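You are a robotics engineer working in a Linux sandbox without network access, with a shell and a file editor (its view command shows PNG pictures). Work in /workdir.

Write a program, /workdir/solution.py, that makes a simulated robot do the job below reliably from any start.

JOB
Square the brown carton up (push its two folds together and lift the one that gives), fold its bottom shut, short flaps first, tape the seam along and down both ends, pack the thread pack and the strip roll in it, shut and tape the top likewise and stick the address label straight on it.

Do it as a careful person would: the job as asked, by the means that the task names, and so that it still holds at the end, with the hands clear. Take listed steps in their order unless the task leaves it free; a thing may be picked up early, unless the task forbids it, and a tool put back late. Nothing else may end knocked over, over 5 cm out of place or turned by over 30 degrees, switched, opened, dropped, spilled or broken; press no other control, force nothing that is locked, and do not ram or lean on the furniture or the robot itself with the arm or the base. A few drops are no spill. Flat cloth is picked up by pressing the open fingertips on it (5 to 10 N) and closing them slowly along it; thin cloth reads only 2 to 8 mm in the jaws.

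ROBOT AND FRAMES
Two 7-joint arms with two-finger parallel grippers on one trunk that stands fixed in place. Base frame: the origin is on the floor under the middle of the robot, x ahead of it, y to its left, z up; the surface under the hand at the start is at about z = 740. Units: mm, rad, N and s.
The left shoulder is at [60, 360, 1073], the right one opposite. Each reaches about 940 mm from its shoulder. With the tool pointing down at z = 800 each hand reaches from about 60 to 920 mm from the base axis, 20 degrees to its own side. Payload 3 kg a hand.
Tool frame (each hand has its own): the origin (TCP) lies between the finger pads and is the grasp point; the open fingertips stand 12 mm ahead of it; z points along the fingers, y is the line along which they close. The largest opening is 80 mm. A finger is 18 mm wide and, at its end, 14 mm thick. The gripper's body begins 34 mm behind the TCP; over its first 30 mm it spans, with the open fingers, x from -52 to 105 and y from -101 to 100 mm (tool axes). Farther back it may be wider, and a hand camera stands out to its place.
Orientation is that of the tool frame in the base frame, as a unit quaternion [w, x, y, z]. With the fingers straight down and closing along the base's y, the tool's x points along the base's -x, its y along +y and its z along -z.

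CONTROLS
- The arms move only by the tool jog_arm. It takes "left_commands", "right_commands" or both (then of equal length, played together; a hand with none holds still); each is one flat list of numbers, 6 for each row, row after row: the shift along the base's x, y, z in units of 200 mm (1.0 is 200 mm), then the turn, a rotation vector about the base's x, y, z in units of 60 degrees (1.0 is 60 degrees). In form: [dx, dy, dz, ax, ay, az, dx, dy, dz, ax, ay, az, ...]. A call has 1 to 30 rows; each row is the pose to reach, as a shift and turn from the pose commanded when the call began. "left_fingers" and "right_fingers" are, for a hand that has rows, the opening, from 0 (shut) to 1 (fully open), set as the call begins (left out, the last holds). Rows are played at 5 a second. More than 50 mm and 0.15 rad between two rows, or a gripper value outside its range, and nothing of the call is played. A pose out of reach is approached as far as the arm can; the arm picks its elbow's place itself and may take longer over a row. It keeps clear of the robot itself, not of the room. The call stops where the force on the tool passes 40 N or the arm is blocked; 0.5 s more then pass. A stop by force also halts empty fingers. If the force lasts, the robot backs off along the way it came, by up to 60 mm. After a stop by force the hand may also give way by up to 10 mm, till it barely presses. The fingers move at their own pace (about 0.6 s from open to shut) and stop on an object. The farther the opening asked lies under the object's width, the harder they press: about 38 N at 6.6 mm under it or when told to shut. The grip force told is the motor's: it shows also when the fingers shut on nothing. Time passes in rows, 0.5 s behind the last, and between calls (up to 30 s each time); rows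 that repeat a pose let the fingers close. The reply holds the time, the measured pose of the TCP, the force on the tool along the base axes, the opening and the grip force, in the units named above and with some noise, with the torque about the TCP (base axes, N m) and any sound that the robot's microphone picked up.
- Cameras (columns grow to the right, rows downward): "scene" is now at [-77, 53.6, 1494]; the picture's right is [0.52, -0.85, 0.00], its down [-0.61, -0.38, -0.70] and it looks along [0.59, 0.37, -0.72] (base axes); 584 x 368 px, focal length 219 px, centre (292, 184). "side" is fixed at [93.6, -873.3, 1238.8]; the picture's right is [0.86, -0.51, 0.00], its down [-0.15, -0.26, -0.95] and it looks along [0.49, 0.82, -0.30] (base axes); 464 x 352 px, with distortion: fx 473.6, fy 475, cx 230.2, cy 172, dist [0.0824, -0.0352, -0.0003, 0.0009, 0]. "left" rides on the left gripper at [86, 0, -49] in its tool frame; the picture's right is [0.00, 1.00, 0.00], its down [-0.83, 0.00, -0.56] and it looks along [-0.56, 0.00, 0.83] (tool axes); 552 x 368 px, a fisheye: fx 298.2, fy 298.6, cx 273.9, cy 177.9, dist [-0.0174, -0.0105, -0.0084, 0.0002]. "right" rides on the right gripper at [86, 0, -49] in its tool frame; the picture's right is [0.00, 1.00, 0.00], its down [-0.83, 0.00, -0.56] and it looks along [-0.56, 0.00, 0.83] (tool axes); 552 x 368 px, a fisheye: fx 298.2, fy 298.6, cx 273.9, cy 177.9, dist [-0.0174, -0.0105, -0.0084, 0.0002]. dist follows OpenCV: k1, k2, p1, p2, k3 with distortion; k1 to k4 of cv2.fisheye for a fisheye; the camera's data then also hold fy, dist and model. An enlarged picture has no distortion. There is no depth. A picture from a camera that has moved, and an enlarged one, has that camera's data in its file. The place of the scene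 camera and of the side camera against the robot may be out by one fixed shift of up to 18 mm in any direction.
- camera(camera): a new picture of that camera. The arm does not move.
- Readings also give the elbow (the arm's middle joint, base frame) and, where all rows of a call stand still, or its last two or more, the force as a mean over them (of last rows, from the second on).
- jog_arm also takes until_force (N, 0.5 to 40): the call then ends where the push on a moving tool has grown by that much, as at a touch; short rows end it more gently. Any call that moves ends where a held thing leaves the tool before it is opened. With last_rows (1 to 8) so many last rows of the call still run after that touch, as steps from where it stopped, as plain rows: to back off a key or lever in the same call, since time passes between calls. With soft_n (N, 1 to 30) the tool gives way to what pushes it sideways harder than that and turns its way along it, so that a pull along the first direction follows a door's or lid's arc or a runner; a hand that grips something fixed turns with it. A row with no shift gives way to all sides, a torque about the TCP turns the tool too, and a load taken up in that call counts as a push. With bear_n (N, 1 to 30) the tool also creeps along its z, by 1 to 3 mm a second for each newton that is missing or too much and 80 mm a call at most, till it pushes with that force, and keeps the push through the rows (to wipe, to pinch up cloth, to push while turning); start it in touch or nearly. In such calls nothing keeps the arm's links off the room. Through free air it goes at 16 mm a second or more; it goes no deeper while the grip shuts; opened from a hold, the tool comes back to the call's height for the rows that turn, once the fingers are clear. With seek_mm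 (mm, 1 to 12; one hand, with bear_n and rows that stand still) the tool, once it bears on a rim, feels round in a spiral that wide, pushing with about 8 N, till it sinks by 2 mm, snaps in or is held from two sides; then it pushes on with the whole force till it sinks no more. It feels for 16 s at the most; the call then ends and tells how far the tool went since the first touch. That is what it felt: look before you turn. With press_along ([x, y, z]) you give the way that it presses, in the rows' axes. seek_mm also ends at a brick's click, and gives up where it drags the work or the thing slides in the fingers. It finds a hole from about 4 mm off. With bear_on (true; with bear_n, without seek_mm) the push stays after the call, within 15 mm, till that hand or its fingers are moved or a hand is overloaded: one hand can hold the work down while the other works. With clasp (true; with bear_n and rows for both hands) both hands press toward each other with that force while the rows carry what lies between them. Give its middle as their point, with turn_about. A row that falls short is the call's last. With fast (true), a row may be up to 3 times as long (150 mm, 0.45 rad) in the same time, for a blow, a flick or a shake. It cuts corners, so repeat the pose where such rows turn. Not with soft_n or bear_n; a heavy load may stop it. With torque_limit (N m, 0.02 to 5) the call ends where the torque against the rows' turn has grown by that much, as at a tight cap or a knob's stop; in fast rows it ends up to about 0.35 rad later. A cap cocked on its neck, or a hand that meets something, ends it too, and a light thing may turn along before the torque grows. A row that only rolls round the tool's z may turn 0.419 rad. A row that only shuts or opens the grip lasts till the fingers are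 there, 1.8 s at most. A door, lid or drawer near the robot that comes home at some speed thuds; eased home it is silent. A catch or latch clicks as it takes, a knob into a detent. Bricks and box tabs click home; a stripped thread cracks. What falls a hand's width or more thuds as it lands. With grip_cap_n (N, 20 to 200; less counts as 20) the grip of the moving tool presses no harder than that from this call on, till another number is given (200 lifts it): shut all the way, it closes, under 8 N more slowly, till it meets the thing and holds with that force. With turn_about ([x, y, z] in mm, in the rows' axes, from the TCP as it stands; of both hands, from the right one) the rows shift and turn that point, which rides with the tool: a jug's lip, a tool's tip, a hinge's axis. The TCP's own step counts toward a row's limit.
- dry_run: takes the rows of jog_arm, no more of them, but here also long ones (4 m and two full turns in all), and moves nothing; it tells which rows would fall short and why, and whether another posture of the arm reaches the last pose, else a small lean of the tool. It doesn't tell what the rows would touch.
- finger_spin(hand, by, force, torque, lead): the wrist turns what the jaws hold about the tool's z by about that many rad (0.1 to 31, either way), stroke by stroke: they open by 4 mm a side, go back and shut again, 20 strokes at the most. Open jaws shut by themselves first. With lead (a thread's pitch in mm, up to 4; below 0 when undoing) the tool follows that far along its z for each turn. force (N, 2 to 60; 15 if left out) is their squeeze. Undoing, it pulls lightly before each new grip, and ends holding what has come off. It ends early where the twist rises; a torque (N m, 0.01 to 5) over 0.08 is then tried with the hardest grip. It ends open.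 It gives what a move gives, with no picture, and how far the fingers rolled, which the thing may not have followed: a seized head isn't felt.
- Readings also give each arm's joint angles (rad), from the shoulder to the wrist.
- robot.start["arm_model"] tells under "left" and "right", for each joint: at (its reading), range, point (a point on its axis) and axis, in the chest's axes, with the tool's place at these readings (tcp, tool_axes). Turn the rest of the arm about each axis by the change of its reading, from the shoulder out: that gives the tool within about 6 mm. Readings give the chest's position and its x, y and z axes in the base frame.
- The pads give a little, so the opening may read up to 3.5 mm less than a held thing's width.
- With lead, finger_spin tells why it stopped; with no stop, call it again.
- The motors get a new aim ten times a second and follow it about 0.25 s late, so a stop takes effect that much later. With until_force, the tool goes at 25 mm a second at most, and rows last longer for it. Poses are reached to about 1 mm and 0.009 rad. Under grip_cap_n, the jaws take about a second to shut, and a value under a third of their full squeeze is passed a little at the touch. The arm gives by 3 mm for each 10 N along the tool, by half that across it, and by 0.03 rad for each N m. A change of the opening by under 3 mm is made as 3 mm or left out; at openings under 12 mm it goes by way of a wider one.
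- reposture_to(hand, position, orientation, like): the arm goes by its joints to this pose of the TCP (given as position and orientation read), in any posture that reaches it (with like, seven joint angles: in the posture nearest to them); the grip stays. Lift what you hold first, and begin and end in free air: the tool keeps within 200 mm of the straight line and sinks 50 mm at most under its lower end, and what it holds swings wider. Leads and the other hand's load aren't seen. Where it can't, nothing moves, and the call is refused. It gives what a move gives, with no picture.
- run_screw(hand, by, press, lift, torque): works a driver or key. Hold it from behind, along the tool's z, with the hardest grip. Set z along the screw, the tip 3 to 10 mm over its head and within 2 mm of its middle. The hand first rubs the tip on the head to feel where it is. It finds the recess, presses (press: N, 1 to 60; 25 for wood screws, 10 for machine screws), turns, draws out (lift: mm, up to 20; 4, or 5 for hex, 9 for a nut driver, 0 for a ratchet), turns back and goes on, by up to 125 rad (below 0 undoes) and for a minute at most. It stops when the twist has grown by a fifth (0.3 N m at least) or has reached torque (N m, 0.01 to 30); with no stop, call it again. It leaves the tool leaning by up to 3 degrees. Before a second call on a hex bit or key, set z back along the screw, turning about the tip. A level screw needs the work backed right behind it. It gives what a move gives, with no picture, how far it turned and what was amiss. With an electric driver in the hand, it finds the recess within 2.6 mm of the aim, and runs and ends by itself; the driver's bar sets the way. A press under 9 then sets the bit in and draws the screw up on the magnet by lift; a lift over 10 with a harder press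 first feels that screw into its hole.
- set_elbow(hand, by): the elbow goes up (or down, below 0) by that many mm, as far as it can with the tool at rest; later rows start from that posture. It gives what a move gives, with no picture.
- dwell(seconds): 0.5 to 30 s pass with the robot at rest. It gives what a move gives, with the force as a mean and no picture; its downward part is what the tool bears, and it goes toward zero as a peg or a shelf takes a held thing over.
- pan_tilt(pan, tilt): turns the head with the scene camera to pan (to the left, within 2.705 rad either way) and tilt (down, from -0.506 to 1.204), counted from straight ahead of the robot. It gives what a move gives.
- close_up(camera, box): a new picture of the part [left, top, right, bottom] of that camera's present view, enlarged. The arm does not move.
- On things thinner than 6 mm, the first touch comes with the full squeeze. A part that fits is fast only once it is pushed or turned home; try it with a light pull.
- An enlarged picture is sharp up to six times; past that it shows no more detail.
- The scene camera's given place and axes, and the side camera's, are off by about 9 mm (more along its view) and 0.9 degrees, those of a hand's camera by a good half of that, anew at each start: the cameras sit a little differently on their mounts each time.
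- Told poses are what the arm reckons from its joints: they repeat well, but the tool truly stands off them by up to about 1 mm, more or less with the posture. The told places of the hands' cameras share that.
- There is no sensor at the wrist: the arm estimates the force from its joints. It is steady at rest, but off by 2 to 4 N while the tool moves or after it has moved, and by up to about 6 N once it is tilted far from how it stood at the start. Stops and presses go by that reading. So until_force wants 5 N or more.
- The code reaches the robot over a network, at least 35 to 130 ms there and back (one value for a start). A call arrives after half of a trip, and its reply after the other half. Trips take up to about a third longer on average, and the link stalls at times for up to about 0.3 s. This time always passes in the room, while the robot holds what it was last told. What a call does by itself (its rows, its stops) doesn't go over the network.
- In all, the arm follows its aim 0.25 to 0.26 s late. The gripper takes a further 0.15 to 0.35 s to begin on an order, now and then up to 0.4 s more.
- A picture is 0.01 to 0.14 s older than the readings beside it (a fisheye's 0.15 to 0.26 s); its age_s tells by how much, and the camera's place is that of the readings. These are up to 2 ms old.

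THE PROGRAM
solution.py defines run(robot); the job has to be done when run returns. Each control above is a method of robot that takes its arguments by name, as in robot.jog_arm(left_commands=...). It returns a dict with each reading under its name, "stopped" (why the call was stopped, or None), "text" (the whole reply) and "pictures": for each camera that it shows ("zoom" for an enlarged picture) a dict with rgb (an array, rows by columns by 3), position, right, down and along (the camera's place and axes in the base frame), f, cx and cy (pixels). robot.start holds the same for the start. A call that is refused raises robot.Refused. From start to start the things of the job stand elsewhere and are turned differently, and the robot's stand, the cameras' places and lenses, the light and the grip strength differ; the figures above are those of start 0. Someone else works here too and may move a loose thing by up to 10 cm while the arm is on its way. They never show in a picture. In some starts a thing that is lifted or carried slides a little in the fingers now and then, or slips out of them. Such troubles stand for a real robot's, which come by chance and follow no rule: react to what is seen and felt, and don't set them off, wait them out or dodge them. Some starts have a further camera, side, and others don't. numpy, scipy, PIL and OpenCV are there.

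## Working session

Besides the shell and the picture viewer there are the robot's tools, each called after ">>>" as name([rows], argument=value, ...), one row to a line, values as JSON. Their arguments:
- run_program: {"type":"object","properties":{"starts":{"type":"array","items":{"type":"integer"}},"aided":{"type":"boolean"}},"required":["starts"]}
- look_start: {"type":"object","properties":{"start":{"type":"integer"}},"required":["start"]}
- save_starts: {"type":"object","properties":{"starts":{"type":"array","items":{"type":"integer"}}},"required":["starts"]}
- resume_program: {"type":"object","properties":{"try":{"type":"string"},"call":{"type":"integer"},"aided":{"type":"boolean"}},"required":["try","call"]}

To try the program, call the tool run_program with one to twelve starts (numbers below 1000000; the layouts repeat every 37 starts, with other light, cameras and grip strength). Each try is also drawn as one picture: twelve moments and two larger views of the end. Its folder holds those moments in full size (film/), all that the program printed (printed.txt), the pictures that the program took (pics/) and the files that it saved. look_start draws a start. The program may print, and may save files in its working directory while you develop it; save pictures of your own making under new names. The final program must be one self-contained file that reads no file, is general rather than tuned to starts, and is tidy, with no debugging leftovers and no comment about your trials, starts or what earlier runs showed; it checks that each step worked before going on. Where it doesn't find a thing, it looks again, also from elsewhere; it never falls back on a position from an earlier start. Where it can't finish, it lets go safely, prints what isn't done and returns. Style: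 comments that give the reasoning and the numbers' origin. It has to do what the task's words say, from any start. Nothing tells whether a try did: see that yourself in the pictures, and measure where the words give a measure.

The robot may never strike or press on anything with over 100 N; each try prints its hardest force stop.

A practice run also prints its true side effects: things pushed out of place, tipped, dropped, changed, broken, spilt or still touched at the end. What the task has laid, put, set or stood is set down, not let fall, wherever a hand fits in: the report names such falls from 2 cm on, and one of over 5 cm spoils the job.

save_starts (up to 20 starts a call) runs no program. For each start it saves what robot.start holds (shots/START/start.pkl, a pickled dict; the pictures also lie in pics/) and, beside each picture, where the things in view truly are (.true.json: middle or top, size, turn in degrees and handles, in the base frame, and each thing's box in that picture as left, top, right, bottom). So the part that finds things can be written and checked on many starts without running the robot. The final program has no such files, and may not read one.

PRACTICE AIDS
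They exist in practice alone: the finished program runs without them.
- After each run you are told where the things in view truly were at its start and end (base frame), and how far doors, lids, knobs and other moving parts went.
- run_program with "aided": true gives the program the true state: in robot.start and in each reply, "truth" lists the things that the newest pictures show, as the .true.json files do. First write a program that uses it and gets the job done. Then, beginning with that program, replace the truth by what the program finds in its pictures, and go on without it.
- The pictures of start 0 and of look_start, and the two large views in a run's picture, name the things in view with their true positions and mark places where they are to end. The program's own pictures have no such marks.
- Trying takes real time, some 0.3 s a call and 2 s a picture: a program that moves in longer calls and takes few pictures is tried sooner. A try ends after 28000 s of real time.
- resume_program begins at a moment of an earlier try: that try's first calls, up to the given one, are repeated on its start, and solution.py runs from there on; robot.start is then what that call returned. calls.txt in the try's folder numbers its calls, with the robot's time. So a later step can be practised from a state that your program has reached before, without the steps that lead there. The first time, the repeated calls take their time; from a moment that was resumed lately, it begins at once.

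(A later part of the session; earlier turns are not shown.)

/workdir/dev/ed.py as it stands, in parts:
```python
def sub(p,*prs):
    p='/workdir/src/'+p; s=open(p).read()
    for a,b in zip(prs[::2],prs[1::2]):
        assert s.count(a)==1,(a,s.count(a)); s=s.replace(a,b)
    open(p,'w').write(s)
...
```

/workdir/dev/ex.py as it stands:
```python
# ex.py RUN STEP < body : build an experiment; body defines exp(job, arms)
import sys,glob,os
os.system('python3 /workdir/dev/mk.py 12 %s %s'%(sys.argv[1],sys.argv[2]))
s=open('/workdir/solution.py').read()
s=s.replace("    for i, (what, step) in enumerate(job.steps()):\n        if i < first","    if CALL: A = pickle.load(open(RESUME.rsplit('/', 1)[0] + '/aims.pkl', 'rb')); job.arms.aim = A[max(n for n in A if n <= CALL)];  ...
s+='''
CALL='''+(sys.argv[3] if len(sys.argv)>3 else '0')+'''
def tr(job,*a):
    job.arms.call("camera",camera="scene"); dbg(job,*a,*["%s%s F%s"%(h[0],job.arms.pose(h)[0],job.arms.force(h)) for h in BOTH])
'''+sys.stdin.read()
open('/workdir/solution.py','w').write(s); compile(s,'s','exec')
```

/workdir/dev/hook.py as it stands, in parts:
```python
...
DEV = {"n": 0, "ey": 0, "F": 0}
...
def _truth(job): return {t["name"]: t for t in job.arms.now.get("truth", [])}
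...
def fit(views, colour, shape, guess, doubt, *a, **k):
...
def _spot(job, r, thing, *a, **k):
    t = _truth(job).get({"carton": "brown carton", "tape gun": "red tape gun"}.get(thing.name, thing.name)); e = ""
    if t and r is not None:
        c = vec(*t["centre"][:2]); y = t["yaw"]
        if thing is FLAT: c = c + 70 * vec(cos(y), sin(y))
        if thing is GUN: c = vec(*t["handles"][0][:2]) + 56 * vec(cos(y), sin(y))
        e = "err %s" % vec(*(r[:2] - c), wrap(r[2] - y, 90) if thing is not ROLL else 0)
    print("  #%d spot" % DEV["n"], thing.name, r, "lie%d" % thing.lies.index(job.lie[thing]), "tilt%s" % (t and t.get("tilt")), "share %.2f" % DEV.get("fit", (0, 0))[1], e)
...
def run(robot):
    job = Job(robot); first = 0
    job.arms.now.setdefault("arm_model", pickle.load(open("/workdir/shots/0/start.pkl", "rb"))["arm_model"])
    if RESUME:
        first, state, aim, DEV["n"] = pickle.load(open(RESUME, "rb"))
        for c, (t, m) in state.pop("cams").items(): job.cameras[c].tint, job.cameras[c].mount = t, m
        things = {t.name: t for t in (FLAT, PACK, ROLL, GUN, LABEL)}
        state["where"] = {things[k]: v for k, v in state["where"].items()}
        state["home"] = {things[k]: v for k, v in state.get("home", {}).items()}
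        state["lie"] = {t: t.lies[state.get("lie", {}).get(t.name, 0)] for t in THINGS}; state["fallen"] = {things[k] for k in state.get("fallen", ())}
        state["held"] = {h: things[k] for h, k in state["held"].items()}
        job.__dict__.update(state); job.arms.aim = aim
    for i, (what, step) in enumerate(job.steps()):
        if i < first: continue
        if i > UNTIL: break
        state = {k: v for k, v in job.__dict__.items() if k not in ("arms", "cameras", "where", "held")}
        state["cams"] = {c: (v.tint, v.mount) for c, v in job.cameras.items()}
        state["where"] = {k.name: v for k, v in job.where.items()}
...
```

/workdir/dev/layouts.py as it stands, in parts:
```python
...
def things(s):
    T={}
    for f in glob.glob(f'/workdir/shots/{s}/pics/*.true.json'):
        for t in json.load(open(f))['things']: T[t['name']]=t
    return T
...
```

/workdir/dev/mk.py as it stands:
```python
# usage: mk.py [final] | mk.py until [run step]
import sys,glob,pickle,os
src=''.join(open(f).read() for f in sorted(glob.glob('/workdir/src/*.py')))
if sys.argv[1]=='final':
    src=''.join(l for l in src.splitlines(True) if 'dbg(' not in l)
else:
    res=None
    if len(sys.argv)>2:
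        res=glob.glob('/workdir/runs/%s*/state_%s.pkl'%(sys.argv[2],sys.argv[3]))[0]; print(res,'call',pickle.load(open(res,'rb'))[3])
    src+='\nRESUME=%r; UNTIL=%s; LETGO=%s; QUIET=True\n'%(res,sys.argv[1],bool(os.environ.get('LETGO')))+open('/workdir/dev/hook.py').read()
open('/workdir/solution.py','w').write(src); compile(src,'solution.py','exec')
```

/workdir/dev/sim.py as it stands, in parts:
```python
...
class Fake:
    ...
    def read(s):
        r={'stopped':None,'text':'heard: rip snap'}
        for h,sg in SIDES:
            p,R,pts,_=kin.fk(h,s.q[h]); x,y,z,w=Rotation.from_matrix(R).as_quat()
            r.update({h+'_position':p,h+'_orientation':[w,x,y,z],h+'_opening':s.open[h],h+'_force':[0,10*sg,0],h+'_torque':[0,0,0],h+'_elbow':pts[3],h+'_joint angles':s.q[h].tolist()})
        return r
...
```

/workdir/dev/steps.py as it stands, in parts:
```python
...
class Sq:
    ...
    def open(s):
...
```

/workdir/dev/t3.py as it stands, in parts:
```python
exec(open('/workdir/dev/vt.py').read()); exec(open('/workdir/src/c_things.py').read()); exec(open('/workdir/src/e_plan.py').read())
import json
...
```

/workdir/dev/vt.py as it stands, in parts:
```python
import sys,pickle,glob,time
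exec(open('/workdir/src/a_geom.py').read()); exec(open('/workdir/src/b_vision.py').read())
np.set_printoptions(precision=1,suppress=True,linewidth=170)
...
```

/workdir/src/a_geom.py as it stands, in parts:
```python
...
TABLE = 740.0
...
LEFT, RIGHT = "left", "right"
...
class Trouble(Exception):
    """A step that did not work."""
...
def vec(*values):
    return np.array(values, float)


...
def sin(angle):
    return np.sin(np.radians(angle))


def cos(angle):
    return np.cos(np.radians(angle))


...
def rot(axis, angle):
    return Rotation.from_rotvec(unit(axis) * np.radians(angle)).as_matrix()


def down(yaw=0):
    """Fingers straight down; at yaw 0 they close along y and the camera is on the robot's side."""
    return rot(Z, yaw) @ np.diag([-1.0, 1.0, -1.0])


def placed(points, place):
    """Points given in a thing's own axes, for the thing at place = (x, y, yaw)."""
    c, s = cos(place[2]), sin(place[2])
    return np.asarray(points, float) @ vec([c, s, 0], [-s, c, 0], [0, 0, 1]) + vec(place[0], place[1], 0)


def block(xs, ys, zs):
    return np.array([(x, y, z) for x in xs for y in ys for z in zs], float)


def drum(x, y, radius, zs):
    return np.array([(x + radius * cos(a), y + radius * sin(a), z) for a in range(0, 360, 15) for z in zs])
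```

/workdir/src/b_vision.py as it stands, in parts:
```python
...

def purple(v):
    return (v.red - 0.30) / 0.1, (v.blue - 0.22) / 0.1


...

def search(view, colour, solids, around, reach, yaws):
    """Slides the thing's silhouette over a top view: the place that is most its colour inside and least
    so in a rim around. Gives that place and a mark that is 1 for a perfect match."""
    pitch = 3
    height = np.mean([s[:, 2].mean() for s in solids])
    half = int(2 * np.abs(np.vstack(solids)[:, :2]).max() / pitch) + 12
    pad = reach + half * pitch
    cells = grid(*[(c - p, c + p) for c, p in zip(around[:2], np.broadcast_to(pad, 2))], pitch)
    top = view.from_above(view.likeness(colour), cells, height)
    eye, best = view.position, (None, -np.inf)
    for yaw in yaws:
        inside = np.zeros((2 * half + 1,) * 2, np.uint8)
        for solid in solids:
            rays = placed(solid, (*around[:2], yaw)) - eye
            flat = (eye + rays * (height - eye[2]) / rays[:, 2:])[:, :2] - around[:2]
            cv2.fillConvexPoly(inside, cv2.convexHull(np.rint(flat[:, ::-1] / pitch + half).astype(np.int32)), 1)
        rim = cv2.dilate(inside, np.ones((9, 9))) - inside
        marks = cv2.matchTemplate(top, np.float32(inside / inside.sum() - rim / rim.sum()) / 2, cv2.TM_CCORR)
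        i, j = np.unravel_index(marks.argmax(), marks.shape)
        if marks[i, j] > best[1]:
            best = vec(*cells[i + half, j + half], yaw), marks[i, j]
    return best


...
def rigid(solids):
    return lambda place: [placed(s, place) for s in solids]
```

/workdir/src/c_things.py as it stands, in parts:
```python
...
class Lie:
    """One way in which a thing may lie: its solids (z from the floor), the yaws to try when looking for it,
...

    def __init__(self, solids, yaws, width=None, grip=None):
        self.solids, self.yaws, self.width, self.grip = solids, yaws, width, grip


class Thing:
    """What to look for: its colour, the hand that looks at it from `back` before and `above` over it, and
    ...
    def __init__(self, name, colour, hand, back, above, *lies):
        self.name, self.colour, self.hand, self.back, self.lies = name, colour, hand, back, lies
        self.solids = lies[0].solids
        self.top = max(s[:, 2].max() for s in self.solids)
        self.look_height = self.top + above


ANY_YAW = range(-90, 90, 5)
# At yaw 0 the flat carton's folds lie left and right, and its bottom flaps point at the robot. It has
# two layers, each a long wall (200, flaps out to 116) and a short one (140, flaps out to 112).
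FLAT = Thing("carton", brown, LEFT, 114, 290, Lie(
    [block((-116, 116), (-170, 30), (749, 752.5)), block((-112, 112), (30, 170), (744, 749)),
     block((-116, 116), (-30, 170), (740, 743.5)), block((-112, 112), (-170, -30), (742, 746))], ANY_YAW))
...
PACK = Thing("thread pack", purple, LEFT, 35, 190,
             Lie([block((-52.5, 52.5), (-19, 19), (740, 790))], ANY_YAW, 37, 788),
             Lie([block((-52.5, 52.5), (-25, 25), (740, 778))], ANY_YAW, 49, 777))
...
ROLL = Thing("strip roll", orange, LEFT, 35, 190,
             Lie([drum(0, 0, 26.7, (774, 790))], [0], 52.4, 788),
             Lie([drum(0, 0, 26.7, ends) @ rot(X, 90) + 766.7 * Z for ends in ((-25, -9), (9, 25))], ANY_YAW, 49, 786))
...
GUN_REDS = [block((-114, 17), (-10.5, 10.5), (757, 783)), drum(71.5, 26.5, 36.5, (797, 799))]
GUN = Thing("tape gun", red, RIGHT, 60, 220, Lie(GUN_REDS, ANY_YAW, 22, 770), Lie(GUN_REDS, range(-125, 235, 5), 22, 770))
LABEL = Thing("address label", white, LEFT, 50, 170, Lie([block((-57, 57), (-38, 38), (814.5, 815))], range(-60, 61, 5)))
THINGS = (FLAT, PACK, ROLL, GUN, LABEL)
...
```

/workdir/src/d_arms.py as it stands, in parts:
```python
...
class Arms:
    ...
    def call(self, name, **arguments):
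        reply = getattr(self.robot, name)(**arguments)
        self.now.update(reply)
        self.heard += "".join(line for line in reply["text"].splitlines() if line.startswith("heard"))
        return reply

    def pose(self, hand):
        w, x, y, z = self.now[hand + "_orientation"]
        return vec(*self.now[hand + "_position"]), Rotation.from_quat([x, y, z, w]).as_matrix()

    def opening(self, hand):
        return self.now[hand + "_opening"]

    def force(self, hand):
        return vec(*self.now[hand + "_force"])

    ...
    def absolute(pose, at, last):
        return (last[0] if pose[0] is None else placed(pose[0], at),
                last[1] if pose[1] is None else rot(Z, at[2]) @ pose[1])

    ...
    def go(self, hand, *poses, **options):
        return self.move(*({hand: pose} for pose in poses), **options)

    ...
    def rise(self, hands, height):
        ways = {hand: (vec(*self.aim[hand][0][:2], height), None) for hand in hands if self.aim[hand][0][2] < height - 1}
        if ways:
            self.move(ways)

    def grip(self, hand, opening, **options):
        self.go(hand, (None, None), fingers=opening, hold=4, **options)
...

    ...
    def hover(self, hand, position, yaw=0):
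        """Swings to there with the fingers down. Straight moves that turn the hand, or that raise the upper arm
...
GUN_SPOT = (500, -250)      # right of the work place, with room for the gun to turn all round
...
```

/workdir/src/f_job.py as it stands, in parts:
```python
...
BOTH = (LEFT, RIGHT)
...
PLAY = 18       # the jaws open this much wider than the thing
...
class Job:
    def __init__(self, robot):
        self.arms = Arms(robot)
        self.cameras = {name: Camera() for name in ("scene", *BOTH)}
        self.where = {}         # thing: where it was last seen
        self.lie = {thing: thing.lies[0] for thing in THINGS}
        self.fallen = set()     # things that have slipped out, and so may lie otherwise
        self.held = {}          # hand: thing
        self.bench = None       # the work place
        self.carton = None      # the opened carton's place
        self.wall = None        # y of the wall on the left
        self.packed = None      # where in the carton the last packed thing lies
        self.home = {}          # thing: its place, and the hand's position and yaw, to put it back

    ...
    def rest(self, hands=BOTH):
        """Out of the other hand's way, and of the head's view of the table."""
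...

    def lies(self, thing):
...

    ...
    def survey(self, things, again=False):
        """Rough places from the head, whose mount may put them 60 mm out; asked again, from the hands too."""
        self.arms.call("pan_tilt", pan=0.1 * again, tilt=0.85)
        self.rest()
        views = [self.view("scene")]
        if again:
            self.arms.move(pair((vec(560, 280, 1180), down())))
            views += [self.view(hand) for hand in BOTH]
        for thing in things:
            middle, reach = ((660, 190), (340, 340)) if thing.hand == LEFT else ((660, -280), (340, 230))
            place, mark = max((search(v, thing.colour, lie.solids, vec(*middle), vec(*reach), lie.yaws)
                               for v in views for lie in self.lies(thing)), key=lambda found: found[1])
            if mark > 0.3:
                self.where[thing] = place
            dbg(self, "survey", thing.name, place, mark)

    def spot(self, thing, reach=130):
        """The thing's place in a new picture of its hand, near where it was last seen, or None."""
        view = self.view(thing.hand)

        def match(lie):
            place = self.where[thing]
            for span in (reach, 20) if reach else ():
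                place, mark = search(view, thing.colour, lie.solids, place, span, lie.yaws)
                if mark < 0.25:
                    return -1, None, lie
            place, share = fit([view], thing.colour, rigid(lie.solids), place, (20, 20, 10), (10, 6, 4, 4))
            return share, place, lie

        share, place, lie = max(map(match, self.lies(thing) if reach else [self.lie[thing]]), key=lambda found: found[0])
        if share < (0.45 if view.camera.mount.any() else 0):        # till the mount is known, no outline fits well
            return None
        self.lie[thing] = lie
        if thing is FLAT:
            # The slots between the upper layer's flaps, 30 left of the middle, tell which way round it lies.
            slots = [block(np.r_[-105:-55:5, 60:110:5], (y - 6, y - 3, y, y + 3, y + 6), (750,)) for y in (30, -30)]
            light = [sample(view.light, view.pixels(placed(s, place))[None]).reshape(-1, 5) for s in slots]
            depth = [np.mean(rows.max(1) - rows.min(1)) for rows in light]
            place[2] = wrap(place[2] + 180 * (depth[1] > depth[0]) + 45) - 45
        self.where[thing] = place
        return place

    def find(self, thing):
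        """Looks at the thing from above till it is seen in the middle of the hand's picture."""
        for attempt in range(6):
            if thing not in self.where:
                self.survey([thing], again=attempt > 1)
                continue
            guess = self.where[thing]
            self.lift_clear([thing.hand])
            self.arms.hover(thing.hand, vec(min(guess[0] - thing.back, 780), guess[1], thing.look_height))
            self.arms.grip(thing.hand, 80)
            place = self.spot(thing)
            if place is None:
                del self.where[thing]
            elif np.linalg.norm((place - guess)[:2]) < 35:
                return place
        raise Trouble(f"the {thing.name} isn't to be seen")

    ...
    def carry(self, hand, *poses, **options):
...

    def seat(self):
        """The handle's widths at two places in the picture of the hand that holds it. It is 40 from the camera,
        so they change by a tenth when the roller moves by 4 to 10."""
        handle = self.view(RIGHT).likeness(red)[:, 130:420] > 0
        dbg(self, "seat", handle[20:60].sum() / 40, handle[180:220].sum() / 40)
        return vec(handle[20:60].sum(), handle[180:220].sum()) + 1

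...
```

View /tmp/a.png

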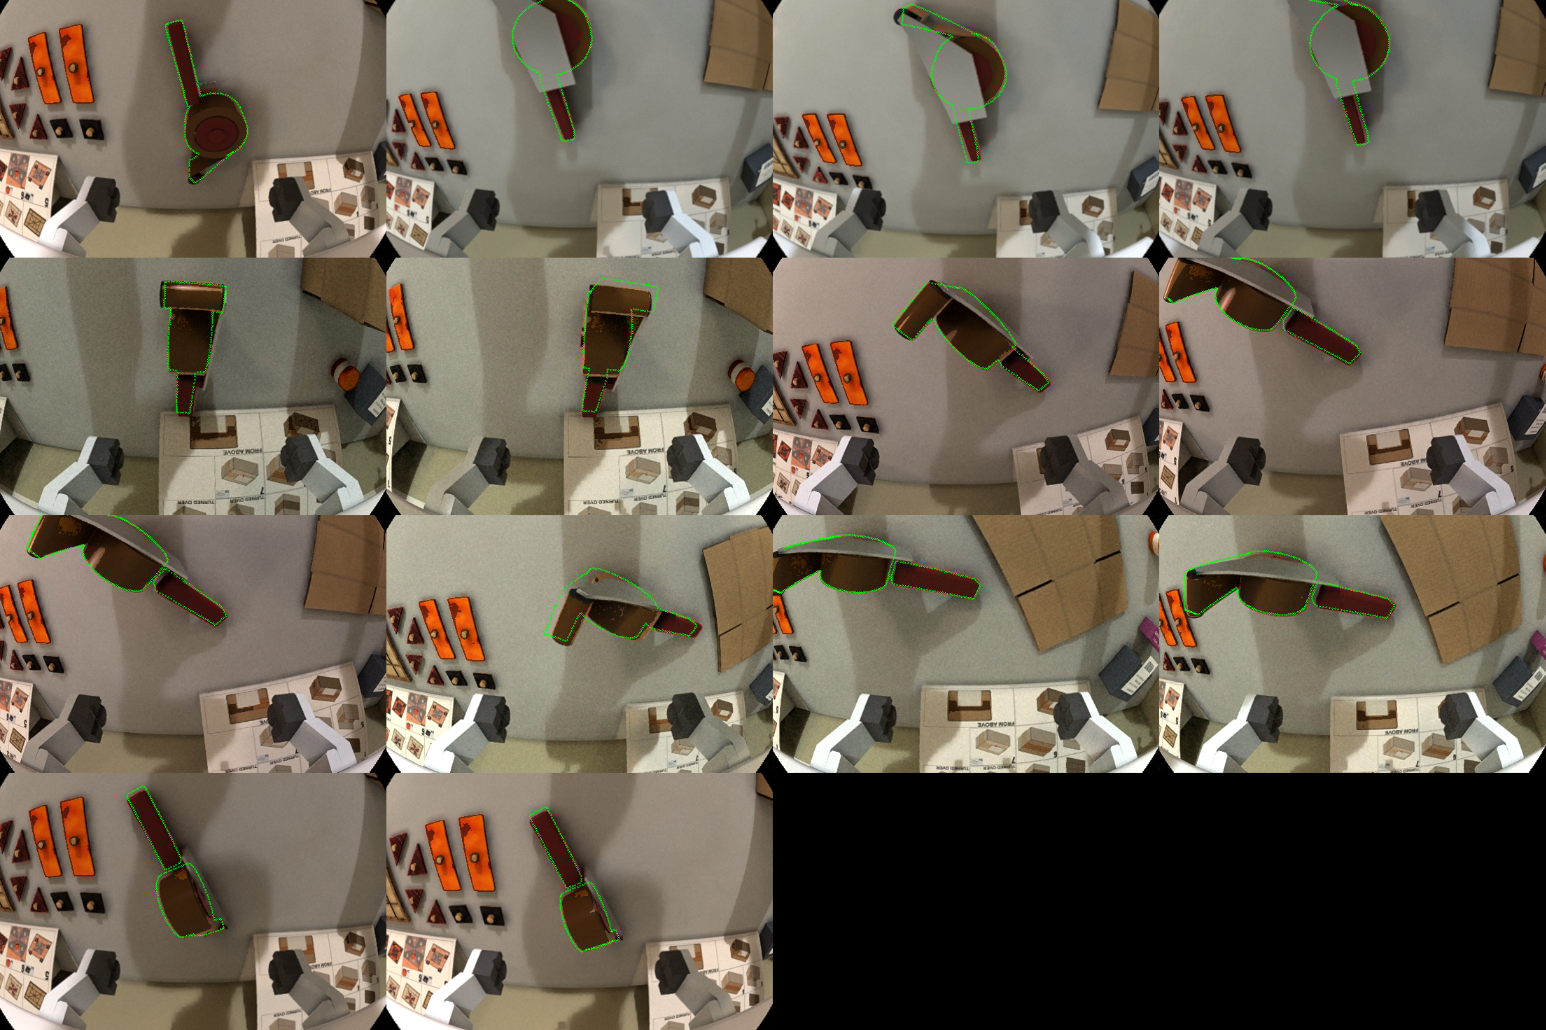

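```bash
cd /workdir; python3 dev/ex.py 077_start14 5 <<'E'
def gt(job,tag):
    job.arms.call("camera",camera="scene"); t=_truth(job).get("red tape gun",{})
    print("#%d"%DEV["n"],tag,t.get("centre"),t.get("yaw"),t.get("tilt"),t.get("handles"),job.arms.pose(RIGHT)[0],job.arms.force(RIGHT),job.arms.now["right_torque"],job.arms.opening(RIGHT))
def exp(job,arms):
    arms.call("pan_tilt",pan=-0.3,tilt=0.75)
    job.rest()
    place=job.find(GUN)
    for rep in range(2):
        yaw=place[2]
        arms.hover(RIGHT,placed(vec(-100,0,950),place),yaw)
        arms.go(RIGHT,(vec(-100,0,800),None),at=place,fingers=44)
        arms.go(RIGHT,(vec(-100,0,770-8*rep),None),at=place,step=8)
        arms.grip(RIGHT,0,grip_cap_n=20); gt(job,"grip")
        for a in (20,40,60,80):
            arms.go(RIGHT,(vec(185-285*cos(a)-a*1.2,0,770+285*sin(a)),None),at=place,step=20); gt(job,"up%d"%a)
        arms.go(RIGHT,(vec(500,-300,1050),down(-90))); gt(job,"over")
        arms.go(RIGHT,(vec(500,-320,1040),rot(X,70)@down(-90))); gt(job,"tilt")
        for a,h in ((60,65),(45,50),(30,35),(15,20),(0,0)):
            arms.go(RIGHT,(vec(500,-140-285*cos(a),772+265*sin(a)),rot(X,h)@down(-90)),step=15); gt(job,"down%d"%a)
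        arms.grip(RIGHT,50); arms.rise([RIGHT],950); gt(job,"free")
        place=vec(500,-325,90)
E
```

```text
/workdir/runs/077_start14/state_5.pkl call 256
```

>>> resume_program(try="077_start14", call=256, aided=true)

```text
start 14: the program crashed; ended at 505 s after 21 calls; force stops 0; side effects: none; picture: runs/081_start14/film.png
truly, at the start (base frame, mm): brown carton middle [636.0, 53.0, 742.0], turned -67.0 degrees; thread pack middle [633.0, 261.0, 765.0], turned 146.0 degrees; brown carton inside top [600.0, 37.0, 813.0], turned -67.0 degrees; strip roll middle [536.0, 391.0, 765.0], turned -3.0 degrees; address label middle [789.0, 267.0, 815.0], turned -63.0 degrees; brown carton back bottom flap middle [615.0, -108.0, 751.0], turned to 0.0 degrees (shut 90.0, open 0.0); brown carton right bottom flap middle [630.0, -134.0, 744.0], turned to -0.0 degrees (shut 90.0, open 0.0); brown carton back wall middle [690.0, -76.0, 751.0], turned to 178.0 degrees (shut 90.0, open 0.0); brown carton front bottom flap middle [561.0, 21.0, 742.0], turned to 0.0 degrees (shut 90.0, open 0.0); brown carton left bottom flap middle [553.0, 51.0, 748.0], turned to 0.0 degrees (shut 90.0, open 0.0); brown carton right wall middle [702.0, -104.0, 744.0], turned to 2.0 degrees (shut 90.0, open 0.0); brown carton left wall middle [625.0, 80.0, 748.0], turned to 2.0 degrees (shut 90.0, open 0.0); brown carton back top flap middle [765.0, -45.0, 751.0], turned to 0.0 degrees (shut 90.0, open 0.0); brown carton right top flap middle [773.0, -74.0, 744.0], turned to -0.0 degrees (shut 90.0, open 0.0); brown carton left top flap middle [696.0, 110.0, 748.0], turned to 0.0 degrees (shut 90.0, open 0.0); brown carton front top flap middle [711.0, 84.0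, 742.0], turned to 0.0 degrees (shut 90.0, open 0.0)
truly, at the end (base frame, mm): brown carton middle [451.0, 133.0, 856.0], turned -180.0 degrees; thread pack middle [661.0, 384.0, 765.0], turned -179.0 degrees; brown carton inside top [451.0, 61.0, 896.0], turned -180.0 degrees; strip roll middle [536.0, 405.0, 765.0], turned 10.0 degrees; address label middle [789.0, 267.0, 815.0], turned -63.0 degrees; red tape gun middle [567.0, -256.0, 789.0], turned -97.0 degrees; brown carton front bottom flap middle [451.0, 105.0, 925.0], turned to 49.9 degrees (shut 90.0, open 0.0); brown carton right bottom flap middle [384.0, 60.0, 896.0], turned to 92.8 degrees (shut 90.0, open 0.0); brown carton back bottom flap middle [449.0, 16.0, 925.0], turned to 49.5 degrees (shut 90.0, open 0.0); brown carton back wall middle [449.0, -11.0, 856.0], turned to 90.9 degrees (shut 90.0, open 0.0); brown carton left bottom flap middle [516.0, 62.0, 896.0], turned to 93.9 degrees (shut 90.0, open 0.0); brown carton right wall middle [348.0, 60.0, 856.0], turned to 89.1 degrees (shut 90.0, open 0.0); brown carton front top flap middle [451.0, 132.0, 775.0], turned to 0.5 degrees (shut 90.0, open 0.0); brown carton left wall middle [552.0, 61.0, 856.0], turned to 89.1 degrees (shut 90.0, open 0.0); brown carton back top flap middle [449.0, -11.0, 775.0], turned to -0.1 degrees (shut 90.0, open 0.0); brown carton right top flap middle [348.0, 61.0, 779.0], turned to -0.0 degrees (shut 90.0, open 0.0)
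truly, parts that move: brown carton back bottom flap turns from 90 (shut) to 0 (open) degrees: 0 at the start, 0 to 89.7 on the way, 49.5 at the end; brown carton right bottom flap turns from 90 (shut) to 0 (open) degrees: -0 at the start, -0 to 164.7 on the way, 92.8 at the end; brown carton back wall turns from 90 (shut) to 0 (open) degrees: 178 at the start, 45.8 to 178 on the way, 90.9 at the end; brown carton front bottom flap turns from 90 (shut) to 0 (open) degrees: 0 at the start, 0 to 90.4 on the way, 49.9 at the end; brown carton left bottom flap turns from 90 (shut) to 0 (open) degrees: 0 at the start, 0 to 166.7 on the way, 93.9 at the end; brown carton right wall turns from 90 (shut) to 0 (open) degrees: 2 at the start, 2 to 134.2 on the way, 89.1 at the end; brown carton left wall turns from 90 (shut) to 0 (open) degrees: 2 at the start, 2 to 134.2 on the way, 89.1 at the end; brown carton back top flap turns from 90 (shut) to 0 (open) degrees: 0 at the start, -0.1 to 0.8 on the way, -0.1 at the end
  #263 spot tape gun [ 687.  -424.5   15. ] lie0 tilt0 share 0.97 err [0.7 0.9 1. ]
#268 grip [719.0, -399.0, 769.0] 15.0 0 [[633.0, -439.0, 769.0]] [ 590.2 -450.7  769.5] [ 0.2 -2.3  0.7] [0.15, -0.11, -0.09] 22.1
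#270 up20 [704.0, -403.0, 818.0] 15.0 20 [[624.0, -442.0, 850.0]] [ 583.7 -452.5  867.6] [ 0.1 -0.5 -1.7] [-0.04, -0.09, 0.06] 22.1
#272 up40 [704.0, -403.0, 858.0] 15.0 41 [[641.0, -437.0, 920.0]] [ 608.7 -445.6  954. ] [-0.7 -1.7 -1.2] [-0.1, 0.08, 0.0] 22.1
#274 up60 [710.0, -400.0, 885.0] 15.0 64 [[675.0, -428.0, 969.0]] [ 657.9 -431.7 1016.4] [-0.9 -1.2 -4.1] [-0.07, 0.0, -0.04] 22.1
#276 up80 [761.0, -387.0, 911.0] 14.0 71 [[737.0, -411.0, 1000.0]] [ 725.4 -414.  1050.7] [-0.2 -1.5 -3.9] [-0.01, 0.04, 0.05] 22.1
  #277 jog_arm stopped in row 14 (right hand): the held thing left the tool; the commanded pose is now the measured one
Traceback (most recent call last):
  File "solution.py", line 1587, in run
    return exp(job, job.arms)
  File "solution.py", line 1630, in exp
    arms.go(RIGHT,(vec(500,-300,1050),down(-90))); gt(job,"over")
    ~~~~~~~^^^^^^^^^^^^^^^^^^^^^^^^^^^^^^^^^^^^^^
  File "solution.py", line 407, in go
    return self.move(*({hand: pose} for pose in poses), **options)
           ~~~~~~~~~^^^^^^^^^^^^^^^^^^^^^^^^^^^^^^^^^^^^^^^^^^^^^^
  File "solution.py", line 1526, in new
    try: return old(self, *a, **k)
                ~~~^^^^^^^^^^^^^^^
  File "solution.py", line 399, in move
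    raise Trouble(reply["stopped"])
<run_path>.Trouble: stopped in row 14 (right hand): the held thing left the tool; the commanded pose is now the measured one
```

```bash
cd /workdir; cat dev/ed.py; python3 - <<'E'
exec(open('dev/ed.py').read())
sub('b_vision.py','''def purple(v):''','''def red_or_tape(v):
    return (v.red - v.blue - 0.72) / 0.1, (v.blue + 1.0) / 0.1


def purple(v):''',
'''def search(view, colour, solids, around, reach, yaws):
    """Slides the thing's silhouette over a top view: the place that is most its colour inside and least
    so in a rim around. Gives that place and a mark that is 1 for a perfect match."""''',
'''def search(view, colour, solids, around, reach, yaws, plate=None):
    """Slides the thing's silhouette over a top view: the place that is most its colour inside and least
    so in a rim around. Gives that place and a mark that is 1 for a perfect match. A `plate` on one side
    of the thing hides it from that side."""''',
'''        for solid in solids:
            rays = placed(solid, (*around[:2], yaw)) - eye
            flat = (eye + rays * (height - eye[2]) / rays[:, 2:])[:, :2] - around[:2]
            cv2.fillConvexPoly(inside, cv2.convexHull(np.rint(flat[:, ::-1] / pitch + half).astype(np.int32)), 1)
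''','''        for solid in solids if plate is None else (*solids, plate):
            rays = placed(solid, (*around[:2], yaw)) - eye
            flat = (eye + rays * (height - eye[2]) / rays[:, 2:])[:, :2] - around[:2]
            if solid is not plate or np.linalg.det(rays[:3]) < 0:
                cv2.fillConvexPoly(inside, cv2.convexHull(np.rint(flat[:, ::-1] / pitch + half).astype(np.int32)),
                                   int(solid is not plate))
''')
sub('c_things.py','''    def __init__(self, solids, yaws, width=None, grip=None):
        self.solids, self.yaws, self.width, self.grip = solids, yaws, width, grip
''','''    def __init__(self, solids, yaws, width=None, grip=None, plate=None):
        self.solids, self.yaws, self.width, self.grip, self.plate = solids, yaws, width, grip, plate
''',
'''ANY_YAW = range(-90, 90, 5)
''','''def gun_lie(roll, pitch, height):
    """The gun's handle, roll, tape and side plate: rolled about the handle, the head raised by `pitch`."""
    tape = vec(*((x, y, z) for x, y in ((118, 50), (168, -45), (189, -37)) for z in (-24, 24)))
    parts = (block((-114, 17), (-11, 11), (-13, 13)), drum(73, 25, 53, (-24, 24)), tape,
             vec((0, 34, -27), (105, 34, -27), (180, -40, -27), (0, -21, -27)))
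    *solids, plate = (part @ rot(X, -roll) @ rot(Y, pitch) + (TABLE + height) * Z for part in parts)
    return Lie(solids, ALL_ROUND, 22, TABLE + height, plate)


ANY_YAW, ALL_ROUND = range(-90, 90, 5), range(-125, 235, 5)     # the latter as the right wrist can turn
''',
'''Lie(GUN_REDS, range(-125, 235, 5), 22, 770))
''','''Lie(GUN_REDS, ALL_ROUND, 22, 770))
ON_PLATE, FLIPPED, ON_ROLLER, ON_ROLL = gun_lie(0, 0, 30), gun_lie(180, 4, 25), gun_lie(90, 7, 25), gun_lie(-90, 21, 51)
FALLEN_GUN = Thing("fallen tape gun", red_or_tape, RIGHT, 60, 220, ON_PLATE, FLIPPED, ON_ROLLER, ON_ROLL)
''')
sub('f_job.py','''        self.fallen = set()     # things that have slipped out, and so may lie otherwise
''','''        self.fallen = {FALLEN_GUN}      # things that have slipped out, and so may lie otherwise
''',
'''vec(*middle), vec(*reach), lie.yaws)''','''vec(*middle), vec(*reach), lie.yaws, lie.plate)''',
'''place, span, lie.yaws)
                if mark < 0.25:
                    return -1, None, lie
            place, share = fit([view], thing.colour, rigid(lie.solids), place, (20, 20, 10), (10, 6, 4, 4))
            return share, place, lie
''','''place, span, lie.yaws, lie.plate)
                if mark < 0.25:
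                    return -1, None, lie
            if lie.plate is None:
                place, mark = fit([view], thing.colour, rigid(lie.solids), place, (20, 20, 10), (10, 6, 4, 4))
            return mark, place, lie
''',
'''if share < (0.45 if''','''if share < (0.4 if''',
'''        for attempt in range(6):
            place = self.find(thing)
            (position''','''        for attempt in range(6):
            if thing is GUN and GUN in self.fallen:
                self.right_gun()
            place = self.find(thing)
            (position''',
'''    def seat(self):''','''    def right_gun(self):
        """A gun that has slipped out may stand on an edge or lie plate up: gets it back onto its plate."""
        arms = self.arms
        self.where[FALLEN_GUN] = self.where[GUN]
        for _ in range(6):
            place = self.where[GUN] = self.find(FALLEN_GUN)
            lie = self.lie[FALLEN_GUN]
            if lie is ON_PLATE:
                return
            if lie is FLIPPED:
                self.flip_gun(place)
                continue
            # On edge, it tips when the top of its roll has gone 43 towards the plate.
            side = 1 if lie is ON_ROLLER else -1
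            arms.hover(RIGHT, placed(vec(60, -70 * side, 990), place), place[2])
            arms.go(RIGHT, (vec(60, -70 * side, 838), None), (vec(60, 25 * side, 838), None), at=place, fingers=0, until_force=12)
            self.where[FALLEN_GUN] = vec(*placed(75 * side * Y, place)[:2], place[2])
        raise Trouble("the tape gun doesn't get back onto its plate")

    def flip_gun(self, place):
        """Lifted by its tail in a light grip, the gun swivels till it hangs 20 off the vertical. Then its
        head is set down the other way round, and the tail is lowered."""
        arms, reach = self.arms, 275        # from that grip to the roller's end
        arms.hover(RIGHT, placed(vec(-85, 0, 950), place), place[2])
        arms.go(RIGHT, (vec(-85, 0, 800), None), at=place, fingers=FLIPPED.width + PLAY)
        if arms.go(RIGHT, (vec(-85, 0, 762), None), at=place, step=8, until_force=10):
            return
        arms.grip(RIGHT, 0, grip_cap_n=20)
        self.held[RIGHT] = FALLEN_GUN
        x, y = GUN_SPOT
        if self.carry(RIGHT, *(arms.absolute((vec(190 - reach * cos(a), 0, 765 + reach * sin(a)), None), place, arms.aim[RIGHT])
                               for a in range(10, 71, 10)),
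                      (vec(x, y, 1040), down(-90)),
                      *((vec(x, y + 110 - reach * cos(a), 772 + (reach - 10) * sin(a)), rot(X, min(1.15 * a, 70)) @ down(-90))
                        for a in range(70, -1, -10)), step=15, turn=4):
            del self.held[RIGHT]
            arms.grip(RIGHT, FLIPPED.width + PLAY)
            self.where[FALLEN_GUN] = vec(*GUN_SPOT, 90)

    def seat(self):''')
s=open('dev/hook.py').read()
s=s.replace('{"carton": "brown carton", "tape gun": "red tape gun"}','{"carton": "brown carton", "tape gun": "red tape gun", "fallen tape gun": "red tape gun"}').replace("if thing is GUN: c","if thing in (GUN, FALLEN_GUN): c")
s=s.replace("for t in (FLAT, PACK, ROLL, GUN, LABEL)}","for t in (*THINGS, FALLEN_GUN)}").replace('''state["fallen"] = {things[k] for k in state.get("fallen", ())}''','''state["fallen"] = {things[k] for k in state.get("fallen", ())} | {FALLEN_GUN}''')
open('dev/hook.py','w').write(s)
E
cat > /tmp/e1.py <<'E'
def gt(job,tag):
    job.arms.call("camera",camera="scene"); t=_truth(job).get("red tape gun",{})
    print("#%d"%DEV["n"],tag,t.get("centre"),t.get("yaw"),t.get("tilt"),t.get("handles"),job.arms.pose(RIGHT)[0],job.arms.force(RIGHT),job.arms.now["right_torque"],job.arms.opening(RIGHT))
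def exp(job,arms):
    arms.aim={h:arms.pose(h) for h in BOTH}
    job.where[GUN]=vec(*arms.pose(RIGHT)[0][:2],0); job.fallen.add(GUN)
    job.right_gun(); gt(job,"righted")
    for i in range(3):
        p=job.where[FALLEN_GUN]
        job.flip_gun(p); gt(job,"flipped")
        job.where[GUN]=job.where[FALLEN_GUN]
        job.right_gun(); gt(job,"righted")
E
cp runs/077_start14/state_5.pkl runs/081_start14/; python3 dev/ex.py 081_start14 5 277 < /tmp/e1.py
```

```text
def sub(p,*prs):
    p='/workdir/src/'+p; s=open(p).read()
    for a,b in zip(prs[::2],prs[1::2]):
        assert s.count(a)==1,(a,s.count(a)); s=s.replace(a,b)
    open(p,'w').write(s)
def between(p,a,b,new):
    p='/workdir/src/'+p; s=open(p).read(); assert s.count(a)==1,(a,s.count(a)); i=s.index(a); j=s.index(b,i+1) if b else len(s)
    open(p,'w').write(s[:i]+new+s[j:])
/workdir/runs/081_start14/state_5.pkl call 256
```

>>> resume_program(try="081_start14", call=277, aided=true)

```text
start 14: the program crashed; ended at 513 s after 4 calls; force stops 0; side effects: none; picture: runs/082_start14/film.png
truly, at the start (base frame, mm): brown carton middle [636.0, 53.0, 742.0], turned -67.0 degrees; thread pack middle [633.0, 261.0, 765.0], turned 146.0 degrees; brown carton inside top [600.0, 37.0, 813.0], turned -67.0 degrees; strip roll middle [536.0, 391.0, 765.0], turned -3.0 degrees; address label middle [789.0, 267.0, 815.0], turned -63.0 degrees; brown carton back bottom flap middle [615.0, -108.0, 751.0], turned to 0.0 degrees (shut 90.0, open 0.0); brown carton right bottom flap middle [630.0, -134.0, 744.0], turned to -0.0 degrees (shut 90.0, open 0.0); brown carton back wall middle [690.0, -76.0, 751.0], turned to 178.0 degrees (shut 90.0, open 0.0); brown carton front bottom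 flap middle [561.0, 21.0, 742.0], turned to 0.0 degrees (shut 90.0, open 0.0); brown carton left bottom flap middle [553.0, 51.0, 748.0], turned to 0.0 degrees (shut 90.0, open 0.0); brown carton right wall middle [702.0, -104.0, 744.0], turned to 2.0 degrees (shut 90.0, open 0.0); brown carton left wall middle [625.0, 80.0, 748.0], turned to 2.0 degrees (shut 90.0, open 0.0); brown carton back top flap middle [765.0, -45.0, 751.0], turned to 0.0 degrees (shut 90.0, open 0.0); brown carton right top flap middle [773.0, -74.0, 744.0], turned to -0.0 degrees (shut 90.0, open 0.0); brown carton left top flap middle [696.0, 110.0, 748.0], turned to 0.0 degrees (shut 90.0, open 0.0); brown carton front top flap middle [711.0, 84.0, 742.0], turned to 0.0 degrees (shut 90.0, open 0.0)
truly, at the end (base frame, mm): brown carton middle [451.0, 133.0, 856.0], turned -180.0 degrees; thread pack middle [661.0, 384.0, 765.0], turned -179.0 degrees; brown carton inside top [451.0, 61.0, 896.0], turned -180.0 degrees; strip roll middle [536.0, 405.0, 765.0], turned 10.0 degrees; address label middle [789.0, 267.0, 815.0], turned -63.0 degrees; red tape gun middle [377.0, -195.0, 767.0], turned 10.0 degrees; brown carton front bottom flap middle [451.0, 105.0, 925.0], turned to 49.9 degrees (shut 90.0, open 0.0); brown carton back bottom flap middle [449.0, 16.0, 925.0], turned to 49.5 degrees (shut 90.0, open 0.0); brown carton back wall middle [449.0, -11.0, 856.0], turned to 90.9 degrees (shut 90.0, open 0.0); brown carton right bottom flap middle [384.0, 60.0, 896.0], turned to 92.8 degrees (shut 90.0, open 0.0); brown carton left bottom flap middle [516.0, 62.0, 896.0], turned to 93.9 degrees (shut 90.0, open 0.0); brown carton back top flap middle [449.0, -11.0, 775.0], turned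 to -0.1 degrees (shut 90.0, open 0.0); brown carton right wall middle [348.0, 60.0, 856.0], turned to 89.1 degrees (shut 90.0, open 0.0); brown carton front top flap middle [451.0, 132.0, 775.0], turned to 0.5 degrees (shut 90.0, open 0.0); brown carton right top flap middle [348.0, 61.0, 779.0], turned to -0.0 degrees (shut 90.0, open 0.0); brown carton left top flap middle [552.0, 61.0, 779.0], turned to 0.2 degrees (shut 90.0, open 0.0)
truly, parts that move: brown carton back bottom flap turns from 90 (shut) to 0 (open) degrees: 0 at the start, 0 to 49.5 on the way, 49.5 at the end; brown carton right bottom flap turns from 90 (shut) to 0 (open) degrees: -0 at the start, -0 to 92.8 on the way, 92.8 at the end; brown carton back wall turns from 90 (shut) to 0 (open) degrees: 178 at the start, 90.9 to 178 on the way, 90.9 at the end; brown carton front bottom flap turns from 90 (shut) to 0 (open) degrees: 0 at the start, 0 to 49.9 on the way, 49.9 at the end; brown carton left bottom flap turns from 90 (shut) to 0 (open) degrees: 0 at the start, 0 to 93.9 on the way, 93.9 at the end; brown carton right wall turns from 90 (shut) to 0 (open) degrees: 2 at the start, 2 to 89.1 on the way, 89.1 at the end; brown carton left wall turns from 90 (shut) to 0 (open) degrees: 2 at the start, 2 to 2 on the way, 2 at the end; brown carton back top flap turns from 90 (shut) to 0 (open) degrees: 0 at the start, -0.1 to 0 on the way, -0.1 at the end
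Traceback (most recent call last):
  File "solution.py", line 1647, in run
    return exp(job, job.arms)
  File "solution.py", line 1681, in exp
    job.right_gun(); gt(job,"righted")
    ~~~~~~~~~~~~~^^
  File "solution.py", line 1317, in right_gun
    place = self.where[GUN] = self.find(FALLEN_GUN)
                              ~~~~~~~~~^^^^^^^^^^^^
  File "solution.py", line 752, in find
    place = self.spot(thing)
  File "solution.py", line 1601, in new
    r = old(self, *a, **k); f(self, r, *a, **k); return r
                            ~^^^^^^^^^^^^^^^^^^
  File "solution.py", line 1621, in _spot
    print("  #%d spot" % DEV["n"], thing.name, r, "lie%d" % thing.lies.index(job.lie[thing]), "tilt%s" % (t and t.get("tilt")), "share %.2f" % DEV.get("fit", (0, 0))[1], e)
                                                                             ~~~~~~~^^^^^^^
KeyError: <<run_path>.Thing object at 0x7f2d40572ea0>
```

```bash
cd /workdir; python3 - <<'E'
exec(open('dev/ed.py').read())
sub('f_job.py','((660, -280), (340, 230))','((620, -280), (380, 230))')
s=open('dev/hook.py').read()
s=s.replace('thing.lies.index(job.lie[thing]),','thing.lies.index(job.lie.get(thing, thing.lies[0])),')
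open('dev/hook.py','w').write(s)
E
python3 dev/ex.py 081_start14 5 277 < /tmp/e1.py
```

```text
/workdir/runs/081_start14/state_5.pkl call 256
```

>>> resume_program(try="081_start14", call=277, aided=true)

```text
start 14: the program crashed; ended at 529 s after 15 calls; force stops 0; side effects: none; picture: runs/083_start14/film.png
truly, at the start (base frame, mm): brown carton middle [636.0, 53.0, 742.0], turned -67.0 degrees; thread pack middle [633.0, 261.0, 765.0], turned 146.0 degrees; brown carton inside top [600.0, 37.0, 813.0], turned -67.0 degrees; strip roll middle [536.0, 391.0, 765.0], turned -3.0 degrees; address label middle [789.0, 267.0, 815.0], turned -63.0 degrees; brown carton back bottom flap middle [615.0, -108.0, 751.0], turned to 0.0 degrees (shut 90.0, open 0.0); brown carton right bottom flap middle [630.0, -134.0, 744.0], turned to -0.0 degrees (shut 90.0, open 0.0); brown carton back wall middle [690.0, -76.0, 751.0], turned to 178.0 degrees (shut 90.0, open 0.0); brown carton front bottom flap middle [561.0, 21.0, 742.0], turned to 0.0 degrees (shut 90.0, open 0.0); brown carton left bottom flap middle [553.0, 51.0, 748.0], turned to 0.0 degrees (shut 90.0, open 0.0); brown carton right wall middle [702.0, -104.0, 744.0], turned to 2.0 degrees (shut 90.0, open 0.0); brown carton left wall middle [625.0, 80.0, 748.0], turned to 2.0 degrees (shut 90.0, open 0.0); brown carton back top flap middle [765.0, -45.0, 751.0], turned to 0.0 degrees (shut 90.0, open 0.0); brown carton right top flap middle [773.0, -74.0, 744.0], turned to -0.0 degrees (shut 90.0, open 0.0); brown carton left top flap middle [696.0, 110.0, 748.0], turned to 0.0 degrees (shut 90.0, open 0.0); brown carton front top flap middle [711.0, 84.0, 742.0], turned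 to 0.0 degrees (shut 90.0, open 0.0)
truly, at the end (base frame, mm): brown carton middle [451.0, 133.0, 856.0], turned -180.0 degrees; thread pack middle [661.0, 384.0, 765.0], turned -179.0 degrees; brown carton inside top [451.0, 61.0, 896.0], turned -180.0 degrees; strip roll middle [536.0, 405.0, 765.0], turned 10.0 degrees; address label middle [789.0, 267.0, 815.0], turned -63.0 degrees; red tape gun middle [377.0, -196.0, 767.0], turned 10.0 degrees; brown carton back wall middle [449.0, -11.0, 856.0], turned to 90.9 degrees (shut 90.0, open 0.0); brown carton right wall middle [348.0, 60.0, 856.0], turned to 89.1 degrees (shut 90.0, open 0.0); brown carton right bottom flap middle [384.0, 60.0, 896.0], turned to 92.8 degrees (shut 90.0, open 0.0); brown carton back bottom flap middle [449.0, 16.0, 925.0], turned to 49.5 degrees (shut 90.0, open 0.0); brown carton back top flap middle [449.0, -11.0, 775.0], turned to -0.1 degrees (shut 90.0, open 0.0); brown carton right top flap middle [348.0, 61.0, 779.0], turned to -0.0 degrees (shut 90.0, open 0.0); brown carton front bottom flap middle [451.0, 105.0, 925.0], turned to 49.9 degrees (shut 90.0, open 0.0); brown carton left bottom flap middle [516.0, 62.0, 896.0], turned to 93.9 degrees (shut 90.0, open 0.0); brown carton front top flap middle [451.0, 132.0, 775.0], turned to 0.5 degrees (shut 90.0, open 0.0); brown carton left top flap middle [552.0, 61.0, 779.0], turned to 0.2 degrees (shut 90.0, open 0.0)
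truly, parts that move: brown carton back bottom flap turns from 90 (shut) to 0 (open) degrees: 0 at the start, 0 to 49.5 on the way, 49.5 at the end; brown carton right bottom flap turns from 90 (shut) to 0 (open) degrees: -0 at the start, -0 to 92.8 on the way, 92.8 at the end; brown carton back wall turns from 90 (shut) to 0 (open) degrees: 178 at the start, 90.9 to 178 on the way, 90.9 at the end; brown carton front bottom flap turns from 90 (shut) to 0 (open) degrees: 0 at the start, 0 to 49.9 on the way, 49.9 at the end; brown carton left bottom flap turns from 90 (shut) to 0 (open) degrees: 0 at the start, 0 to 93.9 on the way, 93.9 at the end; brown carton right wall turns from 90 (shut) to 0 (open) degrees: 2 at the start, 2 to 89.1 on the way, 89.1 at the end; brown carton left wall turns from 90 (shut) to 0 (open) degrees: 2 at the start, 2 to 89.1 on the way, 89.1 at the end; brown carton back top flap turns from 90 (shut) to 0 (open) degrees: 0 at the start, -0.1 to 0 on the way, -0.1 at the end
  #281 spot fallen tape gun None lie0 tilt174 share 0.00 
  #286 survey fallen tape gun [ 342. -201.   10.] 0.38660946 ||
  #290 spot fallen tape gun [ 342. -186.   10.] lie1 tilt174 share 0.00 err [ 4.9 -1.7  0. ]
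  #291 POSTURE right [0.25, -0.92, 0.58, 3.04, 0.56, 0.96, 0.11] [-0.143, -1.262, 1.031, 3.03, 1.004, 1.319, -0.216]
  #292 jog_arm right hand out of reach, approached as far as the arm can: row 2 (row 2: joint 2, 4 at its end (1 is at the shoulder); short by 13.0 mm and 0.0 rad)
Traceback (most recent call last):
  File "solution.py", line 1647, in run
    return exp(job, job.arms)
  File "solution.py", line 1681, in exp
    job.right_gun(); gt(job,"righted")
    ~~~~~~~~~~~~~^^
  File "solution.py", line 1322, in right_gun
    self.flip_gun(place)
    ~~~~~~~~~~~~~^^^^^^^
  File "solution.py", line 1336, in flip_gun
    arms.go(RIGHT, (vec(-85, 0, 800), None), at=place, fingers=FLIPPED.width + PLAY)
    ~~~~~~~^^^^^^^^^^^^^^^^^^^^^^^^^^^^^^^^^^^^^^^^^^^^^^^^^^^^^^^^^^^^^^^^^^^^^^^^^
  File "solution.py", line 425, in go
    return self.move(*({hand: pose} for pose in poses), **options)
           ~~~~~~~~~^^^^^^^^^^^^^^^^^^^^^^^^^^^^^^^^^^^^^^^^^^^^^^
  File "solution.py", line 1586, in new
    try: return old(self, *a, **k)
                ~~~^^^^^^^^^^^^^^^
  File "solution.py", line 421, in move
    raise Trouble(f"the {hand} hand doesn't reach its pose")
<run_path>.Trouble: the right hand doesn't reach its pose
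```

```bash
cd /workdir; cat > /tmp/e1.py <<'E'
def gt(job,tag):
    job.arms.call("camera",camera="scene"); t=_truth(job).get("red tape gun",{})
    print("#%d"%DEV["n"],tag,t.get("centre"),t.get("yaw"),t.get("tilt"),t.get("handles"),job.arms.pose(RIGHT)[0],job.arms.force(RIGHT),job.arms.opening(RIGHT))
def exp(job,arms):
    arms.call("pan_tilt",pan=-0.3,tilt=0.75)
    job.rest()
    job.fallen.add(GUN)
    job.right_gun(); gt(job,"righted")
    try:
      for i in range(3):
        p=job.where[FALLEN_GUN]
        job.flip_gun(p); gt(job,"flipped")
        job.where[GUN]=job.where[FALLEN_GUN]
        job.right_gun(); gt(job,"righted")
    except Trouble as e: print("FAILED",e)
    print(" "*3000)
E
python3 dev/ex.py 077_start14 5 < /tmp/e1.py
```

```text
/workdir/runs/077_start14/state_5.pkl call 256
```

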